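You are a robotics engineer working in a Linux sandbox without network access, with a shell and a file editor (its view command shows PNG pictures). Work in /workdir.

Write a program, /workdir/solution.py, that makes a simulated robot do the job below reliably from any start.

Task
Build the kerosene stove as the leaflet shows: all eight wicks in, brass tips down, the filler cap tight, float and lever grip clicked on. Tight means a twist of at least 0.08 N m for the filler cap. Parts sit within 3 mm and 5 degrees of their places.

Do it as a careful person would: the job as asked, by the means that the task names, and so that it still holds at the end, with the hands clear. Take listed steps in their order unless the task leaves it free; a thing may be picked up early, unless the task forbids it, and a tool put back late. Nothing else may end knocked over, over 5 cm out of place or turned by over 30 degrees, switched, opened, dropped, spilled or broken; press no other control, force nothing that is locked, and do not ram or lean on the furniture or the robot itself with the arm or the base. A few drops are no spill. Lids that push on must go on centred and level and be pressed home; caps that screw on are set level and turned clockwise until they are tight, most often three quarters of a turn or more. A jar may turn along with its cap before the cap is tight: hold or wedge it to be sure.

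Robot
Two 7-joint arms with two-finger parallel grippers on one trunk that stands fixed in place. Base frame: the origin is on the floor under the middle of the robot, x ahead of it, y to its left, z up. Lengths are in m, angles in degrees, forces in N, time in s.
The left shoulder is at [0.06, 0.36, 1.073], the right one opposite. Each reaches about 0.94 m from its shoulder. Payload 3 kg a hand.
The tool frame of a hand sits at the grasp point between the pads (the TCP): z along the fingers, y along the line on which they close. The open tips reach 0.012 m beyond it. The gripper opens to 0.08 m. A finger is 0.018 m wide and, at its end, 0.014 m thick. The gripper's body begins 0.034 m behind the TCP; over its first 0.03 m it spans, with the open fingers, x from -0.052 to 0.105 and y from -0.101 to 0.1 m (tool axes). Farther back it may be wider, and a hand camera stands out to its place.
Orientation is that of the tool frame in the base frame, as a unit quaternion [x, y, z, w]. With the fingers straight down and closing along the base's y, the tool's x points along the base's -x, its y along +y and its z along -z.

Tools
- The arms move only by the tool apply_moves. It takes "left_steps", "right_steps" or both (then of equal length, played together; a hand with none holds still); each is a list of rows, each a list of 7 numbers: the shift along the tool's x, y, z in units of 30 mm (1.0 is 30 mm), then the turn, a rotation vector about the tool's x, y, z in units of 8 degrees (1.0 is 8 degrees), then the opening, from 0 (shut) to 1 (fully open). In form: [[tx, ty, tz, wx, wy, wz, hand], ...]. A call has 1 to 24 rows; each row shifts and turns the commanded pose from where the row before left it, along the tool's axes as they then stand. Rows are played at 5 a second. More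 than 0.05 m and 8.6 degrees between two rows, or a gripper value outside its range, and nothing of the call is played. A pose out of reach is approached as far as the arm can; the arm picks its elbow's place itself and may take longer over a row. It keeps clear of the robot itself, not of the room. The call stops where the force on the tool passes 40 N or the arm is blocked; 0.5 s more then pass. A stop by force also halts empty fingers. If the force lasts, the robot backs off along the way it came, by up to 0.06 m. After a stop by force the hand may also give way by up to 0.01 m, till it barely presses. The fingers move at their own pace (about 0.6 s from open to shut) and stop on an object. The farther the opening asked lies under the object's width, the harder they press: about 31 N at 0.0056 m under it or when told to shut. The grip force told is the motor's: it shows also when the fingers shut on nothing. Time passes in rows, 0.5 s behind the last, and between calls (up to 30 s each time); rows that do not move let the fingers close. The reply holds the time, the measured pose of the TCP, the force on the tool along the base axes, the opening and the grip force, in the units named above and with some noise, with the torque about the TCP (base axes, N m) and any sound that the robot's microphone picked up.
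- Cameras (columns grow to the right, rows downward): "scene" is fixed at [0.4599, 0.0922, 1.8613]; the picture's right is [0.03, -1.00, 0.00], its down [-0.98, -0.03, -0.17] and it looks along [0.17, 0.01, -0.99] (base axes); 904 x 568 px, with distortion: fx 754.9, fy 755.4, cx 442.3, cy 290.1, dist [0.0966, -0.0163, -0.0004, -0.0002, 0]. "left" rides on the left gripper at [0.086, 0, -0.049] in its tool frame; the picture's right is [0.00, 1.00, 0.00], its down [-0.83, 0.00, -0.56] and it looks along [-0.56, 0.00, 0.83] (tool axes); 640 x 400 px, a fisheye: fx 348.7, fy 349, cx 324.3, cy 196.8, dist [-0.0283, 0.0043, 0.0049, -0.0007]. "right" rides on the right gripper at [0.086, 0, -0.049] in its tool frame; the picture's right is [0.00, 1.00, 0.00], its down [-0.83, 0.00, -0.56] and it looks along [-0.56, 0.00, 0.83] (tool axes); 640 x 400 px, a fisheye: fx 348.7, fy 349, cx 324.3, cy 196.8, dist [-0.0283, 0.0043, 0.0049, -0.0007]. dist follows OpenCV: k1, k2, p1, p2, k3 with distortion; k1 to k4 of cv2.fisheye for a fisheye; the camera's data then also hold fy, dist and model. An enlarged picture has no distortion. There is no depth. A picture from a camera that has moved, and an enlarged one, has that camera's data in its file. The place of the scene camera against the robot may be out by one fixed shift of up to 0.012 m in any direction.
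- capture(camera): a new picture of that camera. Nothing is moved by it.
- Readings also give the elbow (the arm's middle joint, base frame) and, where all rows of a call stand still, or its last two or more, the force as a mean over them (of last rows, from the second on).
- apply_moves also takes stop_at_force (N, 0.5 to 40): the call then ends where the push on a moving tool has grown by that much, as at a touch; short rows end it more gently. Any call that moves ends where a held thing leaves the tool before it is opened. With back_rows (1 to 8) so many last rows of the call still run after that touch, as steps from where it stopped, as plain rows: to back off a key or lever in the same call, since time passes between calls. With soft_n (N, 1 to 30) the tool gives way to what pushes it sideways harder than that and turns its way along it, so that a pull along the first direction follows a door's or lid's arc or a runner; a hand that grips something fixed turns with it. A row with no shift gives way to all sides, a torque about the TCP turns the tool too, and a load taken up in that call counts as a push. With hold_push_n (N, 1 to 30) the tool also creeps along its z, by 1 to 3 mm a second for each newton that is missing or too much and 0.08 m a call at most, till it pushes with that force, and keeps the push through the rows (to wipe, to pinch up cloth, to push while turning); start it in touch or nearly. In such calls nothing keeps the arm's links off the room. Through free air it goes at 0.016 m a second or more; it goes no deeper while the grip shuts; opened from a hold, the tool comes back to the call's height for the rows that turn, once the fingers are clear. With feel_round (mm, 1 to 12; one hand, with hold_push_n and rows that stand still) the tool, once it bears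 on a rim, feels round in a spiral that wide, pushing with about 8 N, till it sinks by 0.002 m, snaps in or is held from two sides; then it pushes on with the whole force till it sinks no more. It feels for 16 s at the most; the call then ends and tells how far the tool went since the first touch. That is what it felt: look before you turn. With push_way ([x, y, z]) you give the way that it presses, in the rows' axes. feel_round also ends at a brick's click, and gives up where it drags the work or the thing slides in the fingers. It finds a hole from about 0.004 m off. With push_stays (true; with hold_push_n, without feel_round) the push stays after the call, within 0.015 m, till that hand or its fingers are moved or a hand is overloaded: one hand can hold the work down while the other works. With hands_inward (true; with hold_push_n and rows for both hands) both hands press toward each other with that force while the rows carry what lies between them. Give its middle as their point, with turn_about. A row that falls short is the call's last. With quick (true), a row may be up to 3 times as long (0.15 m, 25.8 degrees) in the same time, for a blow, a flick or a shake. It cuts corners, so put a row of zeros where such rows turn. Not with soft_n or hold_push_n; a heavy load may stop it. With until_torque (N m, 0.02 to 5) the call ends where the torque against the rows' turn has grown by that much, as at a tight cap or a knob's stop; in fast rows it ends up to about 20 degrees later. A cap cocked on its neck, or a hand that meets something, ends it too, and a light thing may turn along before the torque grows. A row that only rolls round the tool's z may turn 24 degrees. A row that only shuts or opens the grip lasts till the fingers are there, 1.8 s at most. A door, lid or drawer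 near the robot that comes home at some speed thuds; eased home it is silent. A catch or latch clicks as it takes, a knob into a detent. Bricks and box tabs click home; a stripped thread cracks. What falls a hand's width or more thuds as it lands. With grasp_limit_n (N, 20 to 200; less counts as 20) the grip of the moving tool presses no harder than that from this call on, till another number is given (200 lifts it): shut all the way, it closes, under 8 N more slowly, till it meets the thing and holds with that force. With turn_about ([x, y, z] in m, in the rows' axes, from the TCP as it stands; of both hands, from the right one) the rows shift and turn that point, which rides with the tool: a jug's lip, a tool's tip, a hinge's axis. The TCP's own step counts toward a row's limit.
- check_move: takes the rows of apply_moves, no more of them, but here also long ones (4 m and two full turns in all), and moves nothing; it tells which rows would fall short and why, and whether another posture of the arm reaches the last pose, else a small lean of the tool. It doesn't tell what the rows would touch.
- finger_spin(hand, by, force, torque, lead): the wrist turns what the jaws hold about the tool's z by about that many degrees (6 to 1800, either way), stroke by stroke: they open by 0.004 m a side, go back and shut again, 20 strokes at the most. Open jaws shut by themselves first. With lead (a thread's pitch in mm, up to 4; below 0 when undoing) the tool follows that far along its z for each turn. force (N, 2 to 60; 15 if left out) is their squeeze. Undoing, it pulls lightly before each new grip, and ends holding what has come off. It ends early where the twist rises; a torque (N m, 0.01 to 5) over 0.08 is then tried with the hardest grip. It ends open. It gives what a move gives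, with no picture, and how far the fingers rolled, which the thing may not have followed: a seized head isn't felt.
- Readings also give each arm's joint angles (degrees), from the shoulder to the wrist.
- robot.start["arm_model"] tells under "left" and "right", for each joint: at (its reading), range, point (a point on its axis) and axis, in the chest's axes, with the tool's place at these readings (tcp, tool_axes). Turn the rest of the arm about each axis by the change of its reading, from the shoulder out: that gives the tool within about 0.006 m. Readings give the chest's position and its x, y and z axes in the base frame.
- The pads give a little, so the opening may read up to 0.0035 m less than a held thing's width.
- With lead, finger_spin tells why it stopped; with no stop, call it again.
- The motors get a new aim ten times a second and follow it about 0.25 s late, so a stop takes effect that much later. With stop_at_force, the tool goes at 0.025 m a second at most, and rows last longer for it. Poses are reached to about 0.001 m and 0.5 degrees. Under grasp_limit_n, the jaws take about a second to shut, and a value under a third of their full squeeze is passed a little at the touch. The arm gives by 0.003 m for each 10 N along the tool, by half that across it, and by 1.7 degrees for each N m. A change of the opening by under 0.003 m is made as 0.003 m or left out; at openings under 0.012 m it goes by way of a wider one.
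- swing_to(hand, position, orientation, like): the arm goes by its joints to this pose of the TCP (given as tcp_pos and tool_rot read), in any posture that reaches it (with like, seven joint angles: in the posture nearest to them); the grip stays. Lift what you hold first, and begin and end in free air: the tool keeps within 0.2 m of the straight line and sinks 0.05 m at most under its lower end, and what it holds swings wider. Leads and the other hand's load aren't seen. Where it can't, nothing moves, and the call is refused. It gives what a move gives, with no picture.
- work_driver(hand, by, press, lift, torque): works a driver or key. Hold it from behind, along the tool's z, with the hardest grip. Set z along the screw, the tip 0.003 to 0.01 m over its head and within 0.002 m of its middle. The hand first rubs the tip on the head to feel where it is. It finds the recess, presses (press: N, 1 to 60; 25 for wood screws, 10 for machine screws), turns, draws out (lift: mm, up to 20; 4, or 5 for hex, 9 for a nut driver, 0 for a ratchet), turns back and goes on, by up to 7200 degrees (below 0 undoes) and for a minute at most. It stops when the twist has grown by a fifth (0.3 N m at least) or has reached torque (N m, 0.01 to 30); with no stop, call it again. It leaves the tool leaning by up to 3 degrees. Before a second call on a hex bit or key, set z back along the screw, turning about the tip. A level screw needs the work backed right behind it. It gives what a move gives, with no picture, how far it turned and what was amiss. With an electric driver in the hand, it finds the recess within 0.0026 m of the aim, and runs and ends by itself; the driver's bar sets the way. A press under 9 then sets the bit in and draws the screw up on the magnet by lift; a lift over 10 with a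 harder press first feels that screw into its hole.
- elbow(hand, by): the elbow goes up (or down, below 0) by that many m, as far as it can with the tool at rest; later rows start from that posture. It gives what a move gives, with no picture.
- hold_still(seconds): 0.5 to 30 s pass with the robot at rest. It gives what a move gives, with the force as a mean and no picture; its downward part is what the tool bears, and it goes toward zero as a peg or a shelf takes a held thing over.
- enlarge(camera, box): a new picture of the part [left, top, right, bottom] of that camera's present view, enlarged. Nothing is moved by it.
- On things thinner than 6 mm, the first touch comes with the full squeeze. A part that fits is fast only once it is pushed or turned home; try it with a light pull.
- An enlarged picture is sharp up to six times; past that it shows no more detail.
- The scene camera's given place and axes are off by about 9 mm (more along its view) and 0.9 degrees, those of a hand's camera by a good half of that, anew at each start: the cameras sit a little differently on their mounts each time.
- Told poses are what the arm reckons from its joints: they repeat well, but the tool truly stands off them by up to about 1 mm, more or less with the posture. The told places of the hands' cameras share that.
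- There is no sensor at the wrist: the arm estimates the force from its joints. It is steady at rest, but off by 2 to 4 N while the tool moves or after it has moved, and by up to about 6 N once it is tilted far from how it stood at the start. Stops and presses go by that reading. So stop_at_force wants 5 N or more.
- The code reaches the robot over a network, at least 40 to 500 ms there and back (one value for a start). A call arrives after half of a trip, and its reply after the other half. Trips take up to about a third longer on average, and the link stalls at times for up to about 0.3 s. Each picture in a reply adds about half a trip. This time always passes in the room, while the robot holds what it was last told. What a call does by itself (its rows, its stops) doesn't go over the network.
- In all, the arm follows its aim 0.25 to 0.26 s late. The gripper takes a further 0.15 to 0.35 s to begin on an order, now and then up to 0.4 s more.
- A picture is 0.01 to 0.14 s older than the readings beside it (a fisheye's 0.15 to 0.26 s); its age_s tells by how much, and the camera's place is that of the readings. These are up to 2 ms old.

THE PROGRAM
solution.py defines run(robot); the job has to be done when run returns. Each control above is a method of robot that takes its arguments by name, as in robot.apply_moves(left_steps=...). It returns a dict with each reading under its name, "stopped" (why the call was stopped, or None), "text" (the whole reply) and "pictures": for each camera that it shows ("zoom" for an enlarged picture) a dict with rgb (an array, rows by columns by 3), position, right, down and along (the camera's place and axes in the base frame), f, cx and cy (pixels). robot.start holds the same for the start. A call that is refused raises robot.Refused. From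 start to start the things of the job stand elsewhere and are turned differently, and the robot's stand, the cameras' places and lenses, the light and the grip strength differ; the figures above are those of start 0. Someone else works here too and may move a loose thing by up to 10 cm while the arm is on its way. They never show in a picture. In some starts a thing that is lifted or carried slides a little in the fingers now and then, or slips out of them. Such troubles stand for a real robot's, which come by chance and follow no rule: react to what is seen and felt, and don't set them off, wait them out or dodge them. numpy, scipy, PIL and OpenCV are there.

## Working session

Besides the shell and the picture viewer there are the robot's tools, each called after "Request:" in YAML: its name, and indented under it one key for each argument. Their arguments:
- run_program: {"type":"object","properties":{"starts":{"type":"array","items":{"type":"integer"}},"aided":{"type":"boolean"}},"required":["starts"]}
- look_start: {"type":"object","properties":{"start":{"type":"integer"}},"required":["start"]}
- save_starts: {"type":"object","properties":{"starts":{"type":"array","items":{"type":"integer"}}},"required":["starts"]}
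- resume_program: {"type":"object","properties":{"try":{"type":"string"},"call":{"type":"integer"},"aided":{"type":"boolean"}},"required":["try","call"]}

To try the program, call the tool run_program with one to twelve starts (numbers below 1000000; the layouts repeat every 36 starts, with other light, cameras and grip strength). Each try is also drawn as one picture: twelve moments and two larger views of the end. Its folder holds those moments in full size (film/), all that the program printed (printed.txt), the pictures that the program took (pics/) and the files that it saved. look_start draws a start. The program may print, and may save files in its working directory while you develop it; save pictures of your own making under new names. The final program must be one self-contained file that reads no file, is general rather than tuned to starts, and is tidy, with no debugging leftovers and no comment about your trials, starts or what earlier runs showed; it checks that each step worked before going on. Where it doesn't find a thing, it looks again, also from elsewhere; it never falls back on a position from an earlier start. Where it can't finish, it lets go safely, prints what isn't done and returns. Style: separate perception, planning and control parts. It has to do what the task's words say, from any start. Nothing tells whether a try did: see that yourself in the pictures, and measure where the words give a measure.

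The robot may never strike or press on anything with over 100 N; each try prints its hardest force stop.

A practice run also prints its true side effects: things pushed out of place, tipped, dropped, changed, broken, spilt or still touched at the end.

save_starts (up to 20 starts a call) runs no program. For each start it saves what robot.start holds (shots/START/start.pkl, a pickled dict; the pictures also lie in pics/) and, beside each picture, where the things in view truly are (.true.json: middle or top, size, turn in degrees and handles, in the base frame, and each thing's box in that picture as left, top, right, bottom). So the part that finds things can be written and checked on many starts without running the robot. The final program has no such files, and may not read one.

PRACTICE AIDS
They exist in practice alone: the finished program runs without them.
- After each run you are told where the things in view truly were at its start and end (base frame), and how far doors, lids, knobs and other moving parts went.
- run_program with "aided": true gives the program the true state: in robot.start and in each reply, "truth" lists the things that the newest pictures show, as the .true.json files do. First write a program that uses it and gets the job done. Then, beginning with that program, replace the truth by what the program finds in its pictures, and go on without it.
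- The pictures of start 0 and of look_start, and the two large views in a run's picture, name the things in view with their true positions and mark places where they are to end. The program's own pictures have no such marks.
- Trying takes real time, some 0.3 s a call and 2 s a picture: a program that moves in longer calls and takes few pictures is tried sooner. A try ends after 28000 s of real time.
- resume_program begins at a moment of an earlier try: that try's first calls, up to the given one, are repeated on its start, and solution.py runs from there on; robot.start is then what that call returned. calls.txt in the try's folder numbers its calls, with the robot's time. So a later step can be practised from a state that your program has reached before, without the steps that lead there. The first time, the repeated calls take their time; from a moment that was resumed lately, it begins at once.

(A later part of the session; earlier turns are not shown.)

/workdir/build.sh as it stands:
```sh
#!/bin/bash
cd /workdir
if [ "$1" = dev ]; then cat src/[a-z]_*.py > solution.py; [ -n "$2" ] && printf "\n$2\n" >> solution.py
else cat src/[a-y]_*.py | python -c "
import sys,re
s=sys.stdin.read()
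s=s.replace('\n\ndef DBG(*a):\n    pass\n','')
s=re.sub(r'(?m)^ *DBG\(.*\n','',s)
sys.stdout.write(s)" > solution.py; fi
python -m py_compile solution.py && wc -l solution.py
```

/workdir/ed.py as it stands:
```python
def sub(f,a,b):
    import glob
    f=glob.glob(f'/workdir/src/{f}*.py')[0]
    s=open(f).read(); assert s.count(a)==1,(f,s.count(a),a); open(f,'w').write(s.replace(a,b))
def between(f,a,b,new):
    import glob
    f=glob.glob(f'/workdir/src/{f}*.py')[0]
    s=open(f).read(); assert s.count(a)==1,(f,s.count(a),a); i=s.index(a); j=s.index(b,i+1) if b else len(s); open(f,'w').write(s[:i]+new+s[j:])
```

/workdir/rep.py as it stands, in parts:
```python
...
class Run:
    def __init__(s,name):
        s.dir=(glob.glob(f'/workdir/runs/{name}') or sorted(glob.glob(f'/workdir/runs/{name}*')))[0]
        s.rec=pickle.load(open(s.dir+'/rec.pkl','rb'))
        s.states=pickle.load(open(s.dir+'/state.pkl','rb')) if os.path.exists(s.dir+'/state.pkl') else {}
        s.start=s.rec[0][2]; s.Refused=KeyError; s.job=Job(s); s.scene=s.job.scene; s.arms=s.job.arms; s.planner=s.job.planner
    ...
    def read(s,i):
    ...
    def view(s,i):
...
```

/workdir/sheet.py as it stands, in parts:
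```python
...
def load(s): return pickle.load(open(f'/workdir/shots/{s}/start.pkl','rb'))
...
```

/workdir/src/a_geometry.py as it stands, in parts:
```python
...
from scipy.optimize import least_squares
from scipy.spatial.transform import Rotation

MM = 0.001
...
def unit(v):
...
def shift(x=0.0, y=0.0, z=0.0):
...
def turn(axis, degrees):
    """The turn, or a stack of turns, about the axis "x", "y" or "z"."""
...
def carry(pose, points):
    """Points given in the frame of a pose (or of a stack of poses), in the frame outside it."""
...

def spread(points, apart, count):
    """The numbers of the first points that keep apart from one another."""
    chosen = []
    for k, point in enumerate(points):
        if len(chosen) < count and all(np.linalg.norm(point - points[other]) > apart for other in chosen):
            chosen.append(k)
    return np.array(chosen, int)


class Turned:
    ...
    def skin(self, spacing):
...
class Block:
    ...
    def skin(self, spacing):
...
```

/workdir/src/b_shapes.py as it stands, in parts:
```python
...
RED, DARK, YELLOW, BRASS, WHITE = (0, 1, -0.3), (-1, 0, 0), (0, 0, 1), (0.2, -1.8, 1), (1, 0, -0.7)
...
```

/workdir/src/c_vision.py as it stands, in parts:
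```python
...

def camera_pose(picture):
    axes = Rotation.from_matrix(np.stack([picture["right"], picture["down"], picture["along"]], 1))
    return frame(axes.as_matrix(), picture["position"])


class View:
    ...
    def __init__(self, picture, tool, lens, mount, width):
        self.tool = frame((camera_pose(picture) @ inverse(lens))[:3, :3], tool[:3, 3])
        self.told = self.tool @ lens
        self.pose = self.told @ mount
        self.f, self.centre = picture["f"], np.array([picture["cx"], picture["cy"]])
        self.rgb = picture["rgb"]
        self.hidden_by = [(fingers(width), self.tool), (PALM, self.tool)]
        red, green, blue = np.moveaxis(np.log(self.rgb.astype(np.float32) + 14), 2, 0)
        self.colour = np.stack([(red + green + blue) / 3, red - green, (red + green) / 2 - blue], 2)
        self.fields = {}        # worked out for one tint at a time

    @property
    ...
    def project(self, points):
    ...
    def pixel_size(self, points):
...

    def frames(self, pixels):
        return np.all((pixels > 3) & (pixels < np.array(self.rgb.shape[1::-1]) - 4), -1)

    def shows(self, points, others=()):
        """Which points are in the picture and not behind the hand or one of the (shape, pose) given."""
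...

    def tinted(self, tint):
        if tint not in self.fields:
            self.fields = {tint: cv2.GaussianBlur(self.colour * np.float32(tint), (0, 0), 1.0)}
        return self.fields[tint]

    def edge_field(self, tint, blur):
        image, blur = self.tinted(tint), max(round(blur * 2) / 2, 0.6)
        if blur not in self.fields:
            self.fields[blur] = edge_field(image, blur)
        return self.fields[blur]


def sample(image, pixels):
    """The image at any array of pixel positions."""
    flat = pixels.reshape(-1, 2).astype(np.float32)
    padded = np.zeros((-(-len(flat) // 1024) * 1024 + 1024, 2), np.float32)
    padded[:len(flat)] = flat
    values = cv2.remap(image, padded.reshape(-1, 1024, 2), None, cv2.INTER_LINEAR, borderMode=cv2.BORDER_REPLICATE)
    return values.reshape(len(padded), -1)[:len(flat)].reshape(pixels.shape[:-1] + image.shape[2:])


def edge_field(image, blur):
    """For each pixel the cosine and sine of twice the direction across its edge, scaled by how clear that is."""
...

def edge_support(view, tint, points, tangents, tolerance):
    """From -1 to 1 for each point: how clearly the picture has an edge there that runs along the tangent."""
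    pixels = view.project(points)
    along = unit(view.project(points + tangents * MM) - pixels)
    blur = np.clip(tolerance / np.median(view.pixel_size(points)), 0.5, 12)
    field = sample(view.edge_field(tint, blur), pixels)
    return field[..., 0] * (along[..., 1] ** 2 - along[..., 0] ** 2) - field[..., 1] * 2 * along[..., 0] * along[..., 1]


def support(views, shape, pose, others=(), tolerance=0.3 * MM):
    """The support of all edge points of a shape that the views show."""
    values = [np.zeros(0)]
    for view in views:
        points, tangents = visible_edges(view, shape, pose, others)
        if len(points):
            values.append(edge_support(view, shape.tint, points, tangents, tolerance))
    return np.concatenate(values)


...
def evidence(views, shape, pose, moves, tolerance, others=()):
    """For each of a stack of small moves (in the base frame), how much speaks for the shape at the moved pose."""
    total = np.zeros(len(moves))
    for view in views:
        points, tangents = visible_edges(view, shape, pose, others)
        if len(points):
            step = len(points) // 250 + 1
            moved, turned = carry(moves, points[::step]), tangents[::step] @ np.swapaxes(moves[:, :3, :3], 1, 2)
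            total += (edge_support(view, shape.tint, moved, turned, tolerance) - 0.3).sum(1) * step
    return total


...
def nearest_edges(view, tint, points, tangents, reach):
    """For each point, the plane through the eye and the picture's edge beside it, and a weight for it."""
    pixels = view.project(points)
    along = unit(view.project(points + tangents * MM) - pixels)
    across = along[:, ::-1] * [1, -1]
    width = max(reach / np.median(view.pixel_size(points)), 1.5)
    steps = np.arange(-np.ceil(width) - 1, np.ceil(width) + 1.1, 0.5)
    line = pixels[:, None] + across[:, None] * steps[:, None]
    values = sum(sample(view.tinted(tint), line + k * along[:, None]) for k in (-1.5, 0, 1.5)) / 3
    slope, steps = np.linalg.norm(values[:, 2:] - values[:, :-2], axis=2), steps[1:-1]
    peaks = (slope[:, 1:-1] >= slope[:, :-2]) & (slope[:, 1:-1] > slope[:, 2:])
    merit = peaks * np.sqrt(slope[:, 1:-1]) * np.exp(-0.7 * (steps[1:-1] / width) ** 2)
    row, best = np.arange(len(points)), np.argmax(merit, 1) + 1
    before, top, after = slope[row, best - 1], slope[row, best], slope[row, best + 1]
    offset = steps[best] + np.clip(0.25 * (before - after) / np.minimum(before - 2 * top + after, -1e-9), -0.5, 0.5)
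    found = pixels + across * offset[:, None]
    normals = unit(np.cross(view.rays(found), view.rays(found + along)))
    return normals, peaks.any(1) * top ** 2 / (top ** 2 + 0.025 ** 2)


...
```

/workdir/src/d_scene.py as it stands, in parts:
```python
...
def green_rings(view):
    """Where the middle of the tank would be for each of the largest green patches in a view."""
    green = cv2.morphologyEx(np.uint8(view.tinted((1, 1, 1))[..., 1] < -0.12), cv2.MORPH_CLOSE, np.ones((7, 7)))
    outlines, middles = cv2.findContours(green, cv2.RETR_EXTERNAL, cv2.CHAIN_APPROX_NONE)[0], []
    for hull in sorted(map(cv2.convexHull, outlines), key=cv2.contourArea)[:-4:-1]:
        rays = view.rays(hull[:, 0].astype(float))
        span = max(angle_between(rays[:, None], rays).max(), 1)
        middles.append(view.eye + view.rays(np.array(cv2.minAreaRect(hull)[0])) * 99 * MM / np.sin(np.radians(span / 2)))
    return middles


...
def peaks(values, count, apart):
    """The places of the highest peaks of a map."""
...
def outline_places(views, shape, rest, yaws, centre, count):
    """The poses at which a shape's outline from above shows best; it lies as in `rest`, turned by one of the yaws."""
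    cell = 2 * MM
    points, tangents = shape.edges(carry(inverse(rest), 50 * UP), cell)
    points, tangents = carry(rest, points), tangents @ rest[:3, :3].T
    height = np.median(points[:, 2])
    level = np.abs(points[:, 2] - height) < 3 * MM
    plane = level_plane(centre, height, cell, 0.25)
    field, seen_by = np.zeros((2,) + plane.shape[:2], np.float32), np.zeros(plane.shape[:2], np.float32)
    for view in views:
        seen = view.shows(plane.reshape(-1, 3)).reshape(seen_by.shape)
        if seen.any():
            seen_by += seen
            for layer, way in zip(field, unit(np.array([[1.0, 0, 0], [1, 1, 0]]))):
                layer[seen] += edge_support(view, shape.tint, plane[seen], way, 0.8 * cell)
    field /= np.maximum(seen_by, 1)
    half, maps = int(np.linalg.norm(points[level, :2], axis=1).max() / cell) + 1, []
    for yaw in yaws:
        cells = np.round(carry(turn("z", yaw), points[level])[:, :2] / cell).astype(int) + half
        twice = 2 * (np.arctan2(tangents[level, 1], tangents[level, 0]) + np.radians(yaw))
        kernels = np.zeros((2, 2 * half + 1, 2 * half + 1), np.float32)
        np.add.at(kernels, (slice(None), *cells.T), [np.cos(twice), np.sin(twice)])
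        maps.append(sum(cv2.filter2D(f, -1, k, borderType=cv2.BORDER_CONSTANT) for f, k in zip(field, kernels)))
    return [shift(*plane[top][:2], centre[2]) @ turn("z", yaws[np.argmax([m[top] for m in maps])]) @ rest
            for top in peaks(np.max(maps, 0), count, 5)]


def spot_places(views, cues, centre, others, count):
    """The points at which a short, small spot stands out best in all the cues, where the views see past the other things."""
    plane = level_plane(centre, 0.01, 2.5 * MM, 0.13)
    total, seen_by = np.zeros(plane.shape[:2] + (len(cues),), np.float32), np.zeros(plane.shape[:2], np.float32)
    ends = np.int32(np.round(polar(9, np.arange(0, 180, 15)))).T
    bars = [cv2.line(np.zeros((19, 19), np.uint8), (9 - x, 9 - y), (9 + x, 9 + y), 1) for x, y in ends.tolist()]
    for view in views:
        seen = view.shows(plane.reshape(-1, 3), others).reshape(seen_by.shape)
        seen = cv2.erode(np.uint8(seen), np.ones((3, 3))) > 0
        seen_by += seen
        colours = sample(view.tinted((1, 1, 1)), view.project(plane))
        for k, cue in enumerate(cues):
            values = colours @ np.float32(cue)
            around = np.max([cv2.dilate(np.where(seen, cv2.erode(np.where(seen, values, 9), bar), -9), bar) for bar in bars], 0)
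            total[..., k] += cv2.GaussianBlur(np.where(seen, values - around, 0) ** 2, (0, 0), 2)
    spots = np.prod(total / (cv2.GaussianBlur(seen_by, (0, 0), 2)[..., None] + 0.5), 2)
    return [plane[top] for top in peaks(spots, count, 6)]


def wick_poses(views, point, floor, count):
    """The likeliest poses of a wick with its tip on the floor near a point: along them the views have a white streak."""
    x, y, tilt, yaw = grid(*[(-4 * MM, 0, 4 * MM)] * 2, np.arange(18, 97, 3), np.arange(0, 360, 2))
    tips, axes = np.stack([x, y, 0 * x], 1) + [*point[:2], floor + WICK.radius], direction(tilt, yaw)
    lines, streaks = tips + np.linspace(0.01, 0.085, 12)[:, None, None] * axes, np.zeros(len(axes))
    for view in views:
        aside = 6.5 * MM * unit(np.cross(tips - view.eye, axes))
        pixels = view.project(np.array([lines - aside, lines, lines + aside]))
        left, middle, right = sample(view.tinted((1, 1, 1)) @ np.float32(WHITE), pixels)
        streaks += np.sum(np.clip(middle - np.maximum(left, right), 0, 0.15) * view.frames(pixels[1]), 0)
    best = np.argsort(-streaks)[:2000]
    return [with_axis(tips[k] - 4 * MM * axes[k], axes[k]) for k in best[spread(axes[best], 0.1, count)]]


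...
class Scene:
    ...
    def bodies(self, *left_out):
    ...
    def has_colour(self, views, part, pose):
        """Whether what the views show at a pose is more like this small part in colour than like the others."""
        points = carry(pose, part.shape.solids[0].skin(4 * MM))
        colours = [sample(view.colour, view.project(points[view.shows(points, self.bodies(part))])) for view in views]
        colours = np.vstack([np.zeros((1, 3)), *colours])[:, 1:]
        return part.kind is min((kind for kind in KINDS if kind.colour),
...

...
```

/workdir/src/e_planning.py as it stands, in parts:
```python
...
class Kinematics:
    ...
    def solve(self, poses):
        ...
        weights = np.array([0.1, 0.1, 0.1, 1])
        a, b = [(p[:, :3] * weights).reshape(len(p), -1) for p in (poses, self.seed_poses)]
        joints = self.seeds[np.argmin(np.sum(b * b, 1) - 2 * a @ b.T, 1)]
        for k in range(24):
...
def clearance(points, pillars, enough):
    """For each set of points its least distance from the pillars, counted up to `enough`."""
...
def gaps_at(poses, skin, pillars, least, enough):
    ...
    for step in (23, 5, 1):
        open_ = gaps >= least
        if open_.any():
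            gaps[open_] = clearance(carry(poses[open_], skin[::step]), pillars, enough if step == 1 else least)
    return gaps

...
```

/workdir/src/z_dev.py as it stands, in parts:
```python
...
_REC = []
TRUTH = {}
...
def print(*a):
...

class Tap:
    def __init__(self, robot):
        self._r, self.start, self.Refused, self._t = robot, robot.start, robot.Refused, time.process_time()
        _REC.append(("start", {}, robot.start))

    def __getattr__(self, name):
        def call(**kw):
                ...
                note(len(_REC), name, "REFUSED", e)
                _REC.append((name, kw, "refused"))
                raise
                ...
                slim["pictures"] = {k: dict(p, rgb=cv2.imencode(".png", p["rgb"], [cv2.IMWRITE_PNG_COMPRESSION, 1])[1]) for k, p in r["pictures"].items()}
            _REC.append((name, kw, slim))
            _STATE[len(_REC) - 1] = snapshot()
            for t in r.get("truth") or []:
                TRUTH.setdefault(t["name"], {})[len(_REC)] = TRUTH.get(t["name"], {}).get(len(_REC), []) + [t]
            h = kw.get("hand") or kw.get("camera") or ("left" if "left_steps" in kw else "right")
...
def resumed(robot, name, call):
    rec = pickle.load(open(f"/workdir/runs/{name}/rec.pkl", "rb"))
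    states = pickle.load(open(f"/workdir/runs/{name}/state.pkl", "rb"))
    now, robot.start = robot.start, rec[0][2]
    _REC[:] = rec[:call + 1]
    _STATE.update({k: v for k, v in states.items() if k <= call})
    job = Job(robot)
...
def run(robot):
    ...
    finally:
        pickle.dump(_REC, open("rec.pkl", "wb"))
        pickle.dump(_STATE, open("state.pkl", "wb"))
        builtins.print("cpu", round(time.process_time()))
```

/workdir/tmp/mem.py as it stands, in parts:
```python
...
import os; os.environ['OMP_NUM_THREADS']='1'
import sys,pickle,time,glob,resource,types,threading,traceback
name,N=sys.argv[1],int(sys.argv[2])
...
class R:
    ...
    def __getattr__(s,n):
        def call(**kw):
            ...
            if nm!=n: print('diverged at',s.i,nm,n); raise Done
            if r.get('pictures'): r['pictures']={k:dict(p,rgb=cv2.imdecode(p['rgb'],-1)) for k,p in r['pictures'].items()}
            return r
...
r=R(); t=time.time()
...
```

```bash
cd /workdir; grep -n "\.colour\b\|tinted\|edge_field\|\.fields" src/*.py | grep -v kind.colour; cat > tmp/e.py <<'E'
from ed import *
sub('c','''        red, green, blue = np.moveaxis(np.log(self.rgb.astype(np.float32) + 14), 2, 0)
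        self.colour = np.stack([(red + green + blue) / 3, red - green, (red + green) / 2 - blue], 2)
        self.fields = {}        # worked out for one tint at a time
''','''        self.kept = {}          # the latest image and edge field, as whole numbers to save memory
''')
between('c','''    def tinted(self, tint):''','''def sample(''','''    def tinted(self, tint):
        if self.kept.get("tint") != tint:
            colour = cv2.transform(cv2.LUT(self.rgb, LOGARITHM), COLOUR_AXES * np.float32(tint)[:, None])
            self.kept = {"tint": tint, "image": np.int16(cv2.GaussianBlur(colour, (0, 0), 1.0) / GRAIN)}
        return self.kept["image"]

    def colours(self, pixels, tint=(1, 1, 1)):
        """Brightness, redness and yellowness at the pixels, weighed by the tint."""
        return sample(self.tinted(tint), pixels) * GRAIN

    def edges(self, pixels, tint, blur):
        """The edge field at the pixels."""
        image, blur = self.tinted(tint), max(round(blur * 2) / 2, 0.6)
        if self.kept.get("blur") != blur:
            self.kept.update(blur=blur, field=np.int16(edge_field(image * GRAIN, blur) / GRAIN))
        return sample(self.kept["field"], pixels) * GRAIN


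''')
sub('c','''def camera_pose(picture):''','''LOGARITHM = np.log(np.arange(256, dtype=np.float32) + 14)
COLOUR_AXES = np.float32([[1 / 3, 1 / 3, 1 / 3], [1, -1, 0], [0.5, 0.5, -1]])     # brightness, redness, yellowness
GRAIN = np.float32(1 / 4096)


def camera_pose(picture):''')
sub('c','''    field = sample(view.edge_field(tint, blur), pixels)
    return field[..., 0]''','''    field = view.edges(pixels, tint, blur)
    return field[..., 0]''')
sub('c','''def edge_support(view, tint, points, tangents, tolerance):
    """From -1 to 1 for each point: how clearly the picture has an edge there that runs along the tangent."""
    pixels = view.project(points)
    along = unit(view.project(points + tangents * MM) - pixels)
    blur = np.clip(tolerance / np.median(view.pixel_size(points)), 0.5, 12)
''','''def edge_support(view, tint, points, tangents, blur):
    """From -1 to 1 for each point: how clearly the picture has an edge there that runs along the tangent."""
    pixels = view.project(points)
    along = unit(view.project(points + tangents * MM) - pixels)
''')
sub('c','''    def frames(self, pixels):''','''    def blur(self, points, tolerance):
        """The tolerance at the points in pixels."""
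        return np.clip(tolerance / np.median(self.pixel_size(points)), 0.5, 12)

    def frames(self, pixels):''')
sub('c','''edge_support(view, shape.tint, points, tangents, tolerance))
    return np.concatenate(values)''','''edge_support(view, shape.tint, points, tangents, view.blur(points, tolerance)))
    return np.concatenate(values)''')
sub('c','''            step = len(points) // 250 + 1
            moved, turned = carry(moves, points[::step]), tangents[::step] @ np.swapaxes(moves[:, :3, :3], 1, 2)
            total += (edge_support(view, shape.tint, moved, turned, tolerance) - 0.3).sum(1) * step
''','''            step, blur = len(points) // 250 + 1, view.blur(points, tolerance)
            for some in batches(len(moves), 250):
                moved, turned = carry(moves[some], points[::step]), tangents[::step] @ np.swapaxes(moves[some, :3, :3], 1, 2)
                total[some] += (edge_support(view, shape.tint, moved, turned, blur) - 0.3).sum(1) * step
''')
sub('c','''sum(sample(view.tinted(tint), line + k * along[:, None]) for''','''sum(view.colours(line + k * along[:, None], tint) for''')
sub('a','''def spread(points, apart, count):''','''def batches(count, size):
    return [slice(first, first + size) for first in range(0, count, size)]


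def spread(points, apart, count):''')
sub('d','''np.uint8(view.tinted((1, 1, 1))[..., 1] < -0.12)''','''np.uint8(view.tinted((1, 1, 1))[..., 1] * GRAIN < -0.12)''')
sub('d','''edge_support(view, shape.tint, plane[seen], way, 0.8 * cell)''','''edge_support(view, shape.tint, plane[seen], way, view.blur(plane[seen], 0.8 * cell))''')
sub('d','''    half, maps = int(np.linalg.norm(points[level, :2], axis=1).max() / cell) + 1, []
''','''    half = int(np.linalg.norm(points[level, :2], axis=1).max() / cell) + 1
    best, best_yaw = np.full(seen_by.shape, -np.inf), np.zeros(seen_by.shape)
''')
sub('d','''        maps.append(sum(cv2.filter2D(f, -1, k, borderType=cv2.BORDER_CONSTANT) for f, k in zip(field, kernels)))
    return [shift(*plane[top][:2], centre[2]) @ turn("z", yaws[np.argmax([m[top] for m in maps])]) @ rest
            for top in peaks(np.max(maps, 0), count, 5)]''','''        match = sum(cv2.filter2D(f, -1, k, borderType=cv2.BORDER_CONSTANT) for f, k in zip(field, kernels))
        best, best_yaw = np.maximum(best, match), np.where(match > best, yaw, best_yaw)
    return [shift(*plane[top][:2], centre[2]) @ turn("z", best_yaw[top]) @ rest for top in peaks(best, count, 5)]''')
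sub('d','''        colours = sample(view.tinted((1, 1, 1)), view.project(plane))''','''        colours = view.colours(view.project(plane))''')
sub('d','''        aside = 6.5 * MM * unit(np.cross(tips - view.eye, axes))
        pixels = view.project(np.array([lines - aside, lines, lines + aside]))
        left, middle, right = sample(view.tinted((1, 1, 1)) @ np.float32(WHITE), pixels)
        streaks += np.sum(np.clip(middle - np.maximum(left, right), 0, 0.15) * view.frames(pixels[1]), 0)
''','''        aside = 6.5 * MM * unit(np.cross(tips - view.eye, axes))
        for length in np.linspace(0.01, 0.085, 12):
            pixels = view.project(tips + length * axes + np.multiply.outer((-1, 0, 1), aside))
            left, middle, right = view.colours(pixels) @ np.float32(WHITE)
            streaks += np.clip(middle - np.maximum(left, right), 0, 0.15) * view.frames(pixels[1])
''')
sub('d','''    lines, streaks = tips + np.linspace(0.01, 0.085, 12)[:, None, None] * axes, np.zeros(len(axes))
''','''    streaks = np.zeros(len(axes))
''')
sub('d','''[sample(view.colour, view.project(points[view.shows(points, self.bodies(part))])) for view in views]''','''[view.colours(view.project(points[view.shows(points, self.bodies(part))])) for view in views]''')
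sub('e','''        joints = self.seeds[np.argmin(np.sum(b * b, 1) - 2 * a @ b.T, 1)]''','''        joints = self.seeds[KDTree(b).query(a)[1]]''')
sub('a','''from scipy.spatial.transform import Rotation''','''from scipy.spatial import KDTree
from scipy.spatial.transform import Rotation''')
E
cp -r src tmp/src_024; python < tmp/e.py; sed -i 's/\[3:7\]/[3:9]/' tmp/mem.py; MALLOC_MMAP_THRESHOLD_=300000 timeout 560 python tmp/mem.py 024_start166 1000
```

```text
src/c_vision.py:22:        self.colour = np.stack([(red + green + blue) / 3, red - green, (red + green) / 2 - blue], 2)
src/c_vision.py:23:        self.fields = {}        # worked out for one tint at a time
src/c_vision.py:51:    def tinted(self, tint):
src/c_vision.py:52:        if tint not in self.fields:
src/c_vision.py:53:            self.fields = {tint: cv2.GaussianBlur(self.colour * np.float32(tint), (0, 0), 1.0)}
src/c_vision.py:54:        return self.fields[tint]
src/c_vision.py:56:    def edge_field(self, tint, blur):
src/c_vision.py:57:        image, blur = self.tinted(tint), max(round(blur * 2) / 2, 0.6)
src/c_vision.py:58:        if blur not in self.fields:
src/c_vision.py:59:            self.fields[blur] = edge_field(image, blur)
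src/c_vision.py:60:        return self.fields[blur]
src/c_vision.py:72:def edge_field(image, blur):
src/c_vision.py:95:    field = sample(view.edge_field(tint, blur), pixels)
src/c_vision.py:139:    values = sum(sample(view.tinted(tint), line + k * along[:, None]) for k in (-1.5, 0, 1.5)) / 3
src/d_scene.py:16:    green = cv2.morphologyEx(np.uint8(view.tinted((1, 1, 1))[..., 1] < -0.12), cv2.MORPH_CLOSE, np.ones((7, 7)))
src/d_scene.py:122:        colours = sample(view.tinted((1, 1, 1)), view.project(plane))
src/d_scene.py:139:        left, middle, right = sample(view.tinted((1, 1, 1)) @ np.float32(WHITE), pixels)
src/d_scene.py:281:        colours = [sample(view.colour, view.project(points[view.shows(points, self.bodies(part))])) for view in views]
numpy+cv2 43.64453125
loaded 91.26171875
Taking stock: the inner sleeve has slipped out of the fingers
The stove is built.
238 take_stock>inspect>close_views>face>go_and_see>viewpoint
207 take_stock>inspect>any_poses>evidence>edge_support>edges
203 take_stock>inspect>choose>score>score>support
199 take_stock>inspect>choose>fit>score>score
195 take_stock>find>outline_places>edge_support>edges>edge_field
190 take_stock>find>outline_places>edge_support>edges
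187 take_stock>inspect>choose>has_colour>colours>tinted
186 take_stock>find>choose>fit>score>score
186 advance>find_again>inspect>close_views>face>go_and_see
185 take_stock>find>choose>fit>best_move>evidence
185 take_stock>inspect>any_poses>evidence>edge_support>project
185 take_stock>find>choose>score>score>support
184 take_stock>inspect>any_poses>evidence>edge_support>unit
184 take_stock>inspect>any_poses>evidence>edge_support
182 take_stock>inspect>any_poses>evidence
182 take_stock>inspect>any_poses>evidence>carry
182 take_stock>score>score>support>edge_support>edges
180 take_stock>find>outline_places
179 take_stock>inspect>any_poses>evidence>visible_edges>edges
179 take_stock>inspect>any_poses>evidence>visible_edges>shows
179 take_stock>inspect>any_poses
179 take_stock>find>outline_places>edge_support>edges>tinted
calls 972 time 359 now 108.9140625
```

```bash
cd /workdir && cat > tmp/e.py <<'E'
from ed import *
sub('e','''        open_ = gaps >= least
        if open_.any():
            gaps[open_] = clearance(carry(poses[open_], skin[::step]), pillars, enough if step == 1 else least)
''','''        free = np.flatnonzero(gaps >= least)
        for some in batches(len(free), 250_000 * step // len(skin)):
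            gaps[free[some]] = clearance(carry(poses[free[some]], skin[::step]), pillars, enough if step == 1 else least)
''')
s=open('/workdir/tmp/mem.py').read()
s=s.replace("""            if r.get('pictures'): r[""","""            for key in kw:
                if key.endswith('_steps') and key in k:
                    dev=np.abs(np.sum(kw[key],0)-np.sum(k[key],0))[:6]*[30,30,30,8,8,8]
                    if dev.max()>0.5: print('differs',s.i,dev.round(1))
            if r.get('pictures'): r[""")
open('/workdir/tmp/mem.py','w').write(s)
sub('z','''            _REC.append((name, kw, slim))
''','''            keep((name, kw, slim))
''')
sub('z','''                _REC.append((name, kw, "refused"))''','''                keep((name, kw, "refused"))''')
sub('z','''        _REC.append(("start", {}, robot.start))''','''        keep(("start", {}, robot.start))''')
sub('z','''class Tap:''','''_FILE = None if "OFFLINE" in globals() else open("rec.pkl", "wb")


def keep(entry):
    pickle.dump(entry, _FILE)
    _FILE.flush()
    _REC.append(None)


def load_rec(path):
    f, rec = open(path, "rb"), []
    with suppress(EOFError):
        while True:
            entry = pickle.load(f)
            rec += entry if isinstance(entry, list) else [entry]
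    return rec


class Tap:''')
sub('z','''    rec = pickle.load(open(f"/workdir/runs/{name}/rec.pkl", "rb"))''','''    rec = load_rec(f"/workdir/runs/{name}/rec.pkl")''')
sub('z','''    _REC[:] = rec[:call + 1]
''','''    _REC[:] = []
    _FILE.seek(0)
    _FILE.truncate()
    for entry in rec[:call + 1]:
        keep(entry)
''')
sub('z','''        pickle.dump(_REC, open("rec.pkl", "wb"))
''','')
sub('z','''                TRUTH.setdefault(t["name"], {})[len(_REC)] = TRUTH.get(t["name"], {}).get(len(_REC), []) + [t]''','''                TRUTH[t["name"]] = {len(_REC): TRUTH.get(t["name"], {}).get(len(_REC), []) + [t]}''')
sub('z','''builtins.print("cpu", round(time.process_time()))''','''builtins.print("cpu", round(time.process_time()), "MB", __import__("resource").getrusage(0).ru_maxrss // 1024)''')
E
python < tmp/e.py; grep -n "rec.pkl" *.py tmp/mem.py; sed -i "s|pickle.load(open(s.dir+'/rec.pkl','rb'))|load_rec(s.dir+'/rec.pkl')|" rep.py; (timeout 560 python tmp/mem.py 024_start166 1000 > tmp/a.txt & timeout 560 python tmp/mem.py 024_start164 1100 > tmp/b.txt; wait); head -n 16 tmp/a.txt; tail -n1 tmp/a.txt;  head -n 16 tmp/b.txt; tail -n1 tmp/b.txt
```

```text
events.py:5:    if not os.path.exists(d+'/rec.pkl'): continue
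events.py:6:    rec=pickle.load(open(d+'/rec.pkl','rb')); st=pickle.load(open(d+'/state.pkl','rb')); last={}; out=[]; heldat={}
hist.py:3:rec=pickle.load(open(f'runs/{sys.argv[1]}/rec.pkl','rb')); name=sys.argv[2]; tol=float(sys.argv[3]) if len(sys.argv)>3 else 1.5
rep.py:14:        s.rec=pickle.load(open(s.dir+'/rec.pkl','rb'))
solution.py:2279:    rec = pickle.load(open(f"/workdir/runs/{name}/rec.pkl", "rb"))
solution.py:2305:        pickle.dump(_REC, open("rec.pkl", "wb"))
tmp/mem.py:10:    for i,r in enumerate(pickle.load(open(f'/workdir/runs/{name}/rec.pkl','rb'))): pickle.dump(r,open(f'{d}/{i}','wb'))
numpy+cv2 43.46875
loaded 91.2265625
Taking stock: the inner sleeve has slipped out of the fingers
The stove is built.
213 take_stock>inspect>any_poses>evidence>edge_support>edges
211 take_stock>inspect>choose>fit>score>score
210 take_stock>inspect>choose>score>score>support
206 take_stock>inspect>close_views>face>go_and_see>viewpoint
204 take_stock>find>outline_places>edge_support>edges>edge_field
202 take_stock>find>choose>fit>score>score
198 take_stock>inspect>any_poses>evidence>visible_edges>shows
198 take_stock>inspect>any_poses>evidence>edge_support>project
198 take_stock>inspect>any_poses>evidence>carry
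198 take_stock>inspect>any_poses>evidence
198 take_stock>inspect>any_poses>evidence>visible_edges>edges
198 take_stock>inspect>any_poses>evidence>edge_support
calls 972 time 204 now 183.35546875
numpy+cv2 43.50390625
loaded 91.21484375
Taking stock: the float is no longer where it was
differs 622 [19.8  7.6  4.9  2.6  0.   9.6]
differs 623 [19.8  7.6  4.9  2.6  0.   9.6]
differs 626 [0.  0.1 0.  1.7 0.  9.8]
differs 627 [0.  0.1 0.  1.7 0.  9.8]
differs 628 [0.  0.1 0.  1.7 0.  9.8]
differs 629 [0.  0.1 0.  1.8 0.  9.8]
differs 751 [99.2 18.2  4.   3.4 19.9 79.6]
differs 753 [127.6  18.2   4.    3.4  19.9  79.6]
differs 754 [16.7  0.   0.   0.   0.   0. ]
differs 757 [ 1.4  0.   0.   0.1 19.9 79.6]
differs 758 [ 2.3  0.2  0.1  0.1 19.9 79.6]
differs 759 [ 2.9  0.1  0.1  0.1 20.1 79.6]
differs 760 [ 1.5  0.2  0.1  0.1 20.1 79.6]
calls 772 time 242 now 185.41796875
```

```bash
cd /workdir && cat > recio.py <<'E'
import pickle
def load_rec(path):
    f, rec = open(path, "rb"), []
    try:
        while True:
            entry = pickle.load(f)
            rec += entry if isinstance(entry, list) else [entry]
    except (EOFError, pickle.UnpicklingError): return rec
E
sed -i "1a from recio import load_rec" events.py hist.py; sed -i "s|pickle.load(open(d+'/rec.pkl','rb'))|load_rec(d+'/rec.pkl')|" events.py; sed -i "s|pickle.load(open(f'runs/{sys.argv\[1\]}/rec.pkl','rb'))|load_rec(f'runs/{sys.argv[1]}/rec.pkl')|" hist.py; sed -i "s|pickle.load(open(f'/workdir/runs/{name}/rec.pkl','rb'))|__import__('recio').load_rec(f'/workdir/runs/{name}/rec.pkl')|; s|^import sys,pickle|import sys; sys.path.insert(0,'/workdir')\nimport sys,pickle|" tmp/mem.py; python hist.py 024_start166 'inner sleeve'; grep -n -B9 -A3 '## Taking' runs/024_start166/log.txt | cut -c1-220; ./build.sh dev; rm -rf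 tmp/rec_024*; (setsid nohup sh -c 'for i in $(seq 480); do echo $(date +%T) $(free -m | awk "/Mem/{print \$7}"); sleep 10; done' > tmp/free.txt 2>&1 &)
```

```text
0 start 0.0 [ 510. -100.  796.] tilt 0 yaw -90.0
167 apply_moves 305.2 [ 510. -101.  814.] tilt 0 yaw -90.0
169 apply_moves 307.7 [ 510. -100.  906.] tilt 0 yaw -90.0
170 apply_moves 309.9 [ 524. -334.  908.] tilt 0 yaw -120.0
171 apply_moves 314.5 [ 524. -335.  811.] tilt 0 yaw -120.0
177 apply_moves 321.0 [ 524. -334.  807.] tilt 0 yaw -120.0
178 apply_moves 322.4 [ 523. -334.  801.] tilt 0 yaw -120.0
179 apply_moves 323.3 [ 524. -335.  798.] tilt 1 yaw -120.0
180 apply_moves 324.7 [ 524. -335.  796.] tilt 0 yaw -120.0
779 apply_moves 1187.8 [ 524. -335.  815.] tilt 0 yaw -120.0
781 apply_moves 1189.9 [ 525. -333.  796.] tilt 0 yaw -118.0
818 apply_moves 1250.2 [ 525. -333.  815.] tilt 0 yaw -118.0
820 apply_moves 1252.6 [ 526. -333.  923.] tilt 0 yaw -118.0
821 apply_moves 1255.6 [640.  72. 923.] tilt 0 yaw -78.0
822 apply_moves 1257.0 [640.  72. 910.] tilt 0 yaw -78.0
829 apply_moves 1263.2 [639.  70. 905.] tilt 0 yaw -78.0
830 apply_moves 1264.6 [640.  70. 896.] tilt 0 yaw -78.0
831 apply_moves 1266.3 [640.  71. 874.] tilt 1 yaw -77.0
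832 apply_moves 1267.7 [640.  71. 869.] tilt 0 yaw -78.0
806-  773 enlar r {'box': [165, 56, 463, 354]}    
807-CONFIRM inner sleeve 0.77 () moved [-0.0, 0.1, 0.0] by 0.0 yaw 0.0 [true1: err [-0.1, 0.2, -0.3] tilt 0 vs 0.0]
808-  774 apply r {'stop_at_force': 12} n1 t1180.1 [0.5241, -0.3351, 0.8671] yaw-40 tilt-0 q[-14, 8, 16, 144, -5, 28, -134] F[0.6, 0.8, 1.0] Tz0.22 w0.08   
809-  775 apply r {'stop_at_force': 12} n3 t1181.5 [0.5233, -0.3344, 0.8558] yaw-40 tilt0 q[-14, 10, 16, 145, -7, 26, -132] F[0.8, 1.3, 0.3] Tz0.13 w0.08   
810-  776 apply r {'stop_at_force': 12} n4 t1183.1 [0.5241, -0.3348, 0.839] yaw-40 tilt-0 q[-13, 13, 15, 144, -8, 24, -131] F[-0.2, -0.6, -0.1] Tz0.12 w0.08   
811-  777 apply r {'stop_at_force': 12} n3 t1184.5 [0.5239, -0.3351, 0.8336] yaw-40 tilt0 q[-13, 13, 15, 144, -8, 22, -131] F[-0.2, 0.2, 1.5] Tz0.19 w0.08   
812-  778 apply r  n1 t1186.3 [0.524, -0.3351, 0.8336] yaw-40 tilt0 q[-13, 13, 15, 144, -8, 22, -131] F[-0.2, 0.5, 1.2] Tz0.15 w0.0642   
813-  779 apply r  n3 t1187.8 [0.5236, -0.3346, 0.8522] yaw-40 tilt0 q[-14, 10, 16, 145, -6, 25, -132] F[-1.2, 0.2, -2.4] Tz-0.14 w0.0642   
814-  781 apply r  n7 t1189.9 [0.5243, -0.3347, 0.9283] yaw-40 tilt0 q[-15, -1, 18, 144, 0, 37, -138] F[0.3, -1.1, -1.3] Tz-0.06 w0.0064 STOP stopped in row 5 (right hand): the held thing left the tool; the commanded pos
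815:## Taking stock: the inner sleeve has slipped out of the fingers
816-  782 apply r {'stop_at_force': 15} n8 t1192.9 [0.5236, -0.3347, 0.981] yaw-40 tilt0 q[-14, -7, 17, 141, 3, 46, -139] F[-0.2, 1.4, -1.3] Tz-0.18 w0.0   
817-  783 apply r  n13 t1196.4 [0.4409, -0.4594, 1.0901] yaw-120 tilt-28 q[-28, -30, 2, 148, 33, 64, -101] F[-0.3, 1.2, -0.8] Tz-0.11 w0.0   
818-  784 apply r  n1 t1198.0 [0.4409, -0.4594, 1.09] yaw-120 tilt-28 q[-28, -29, 2, 148, 33, 64, -102] F[-0.8, 0.6, -0.9] Tz-0.06 w0.0797   
2348 solution.py
```

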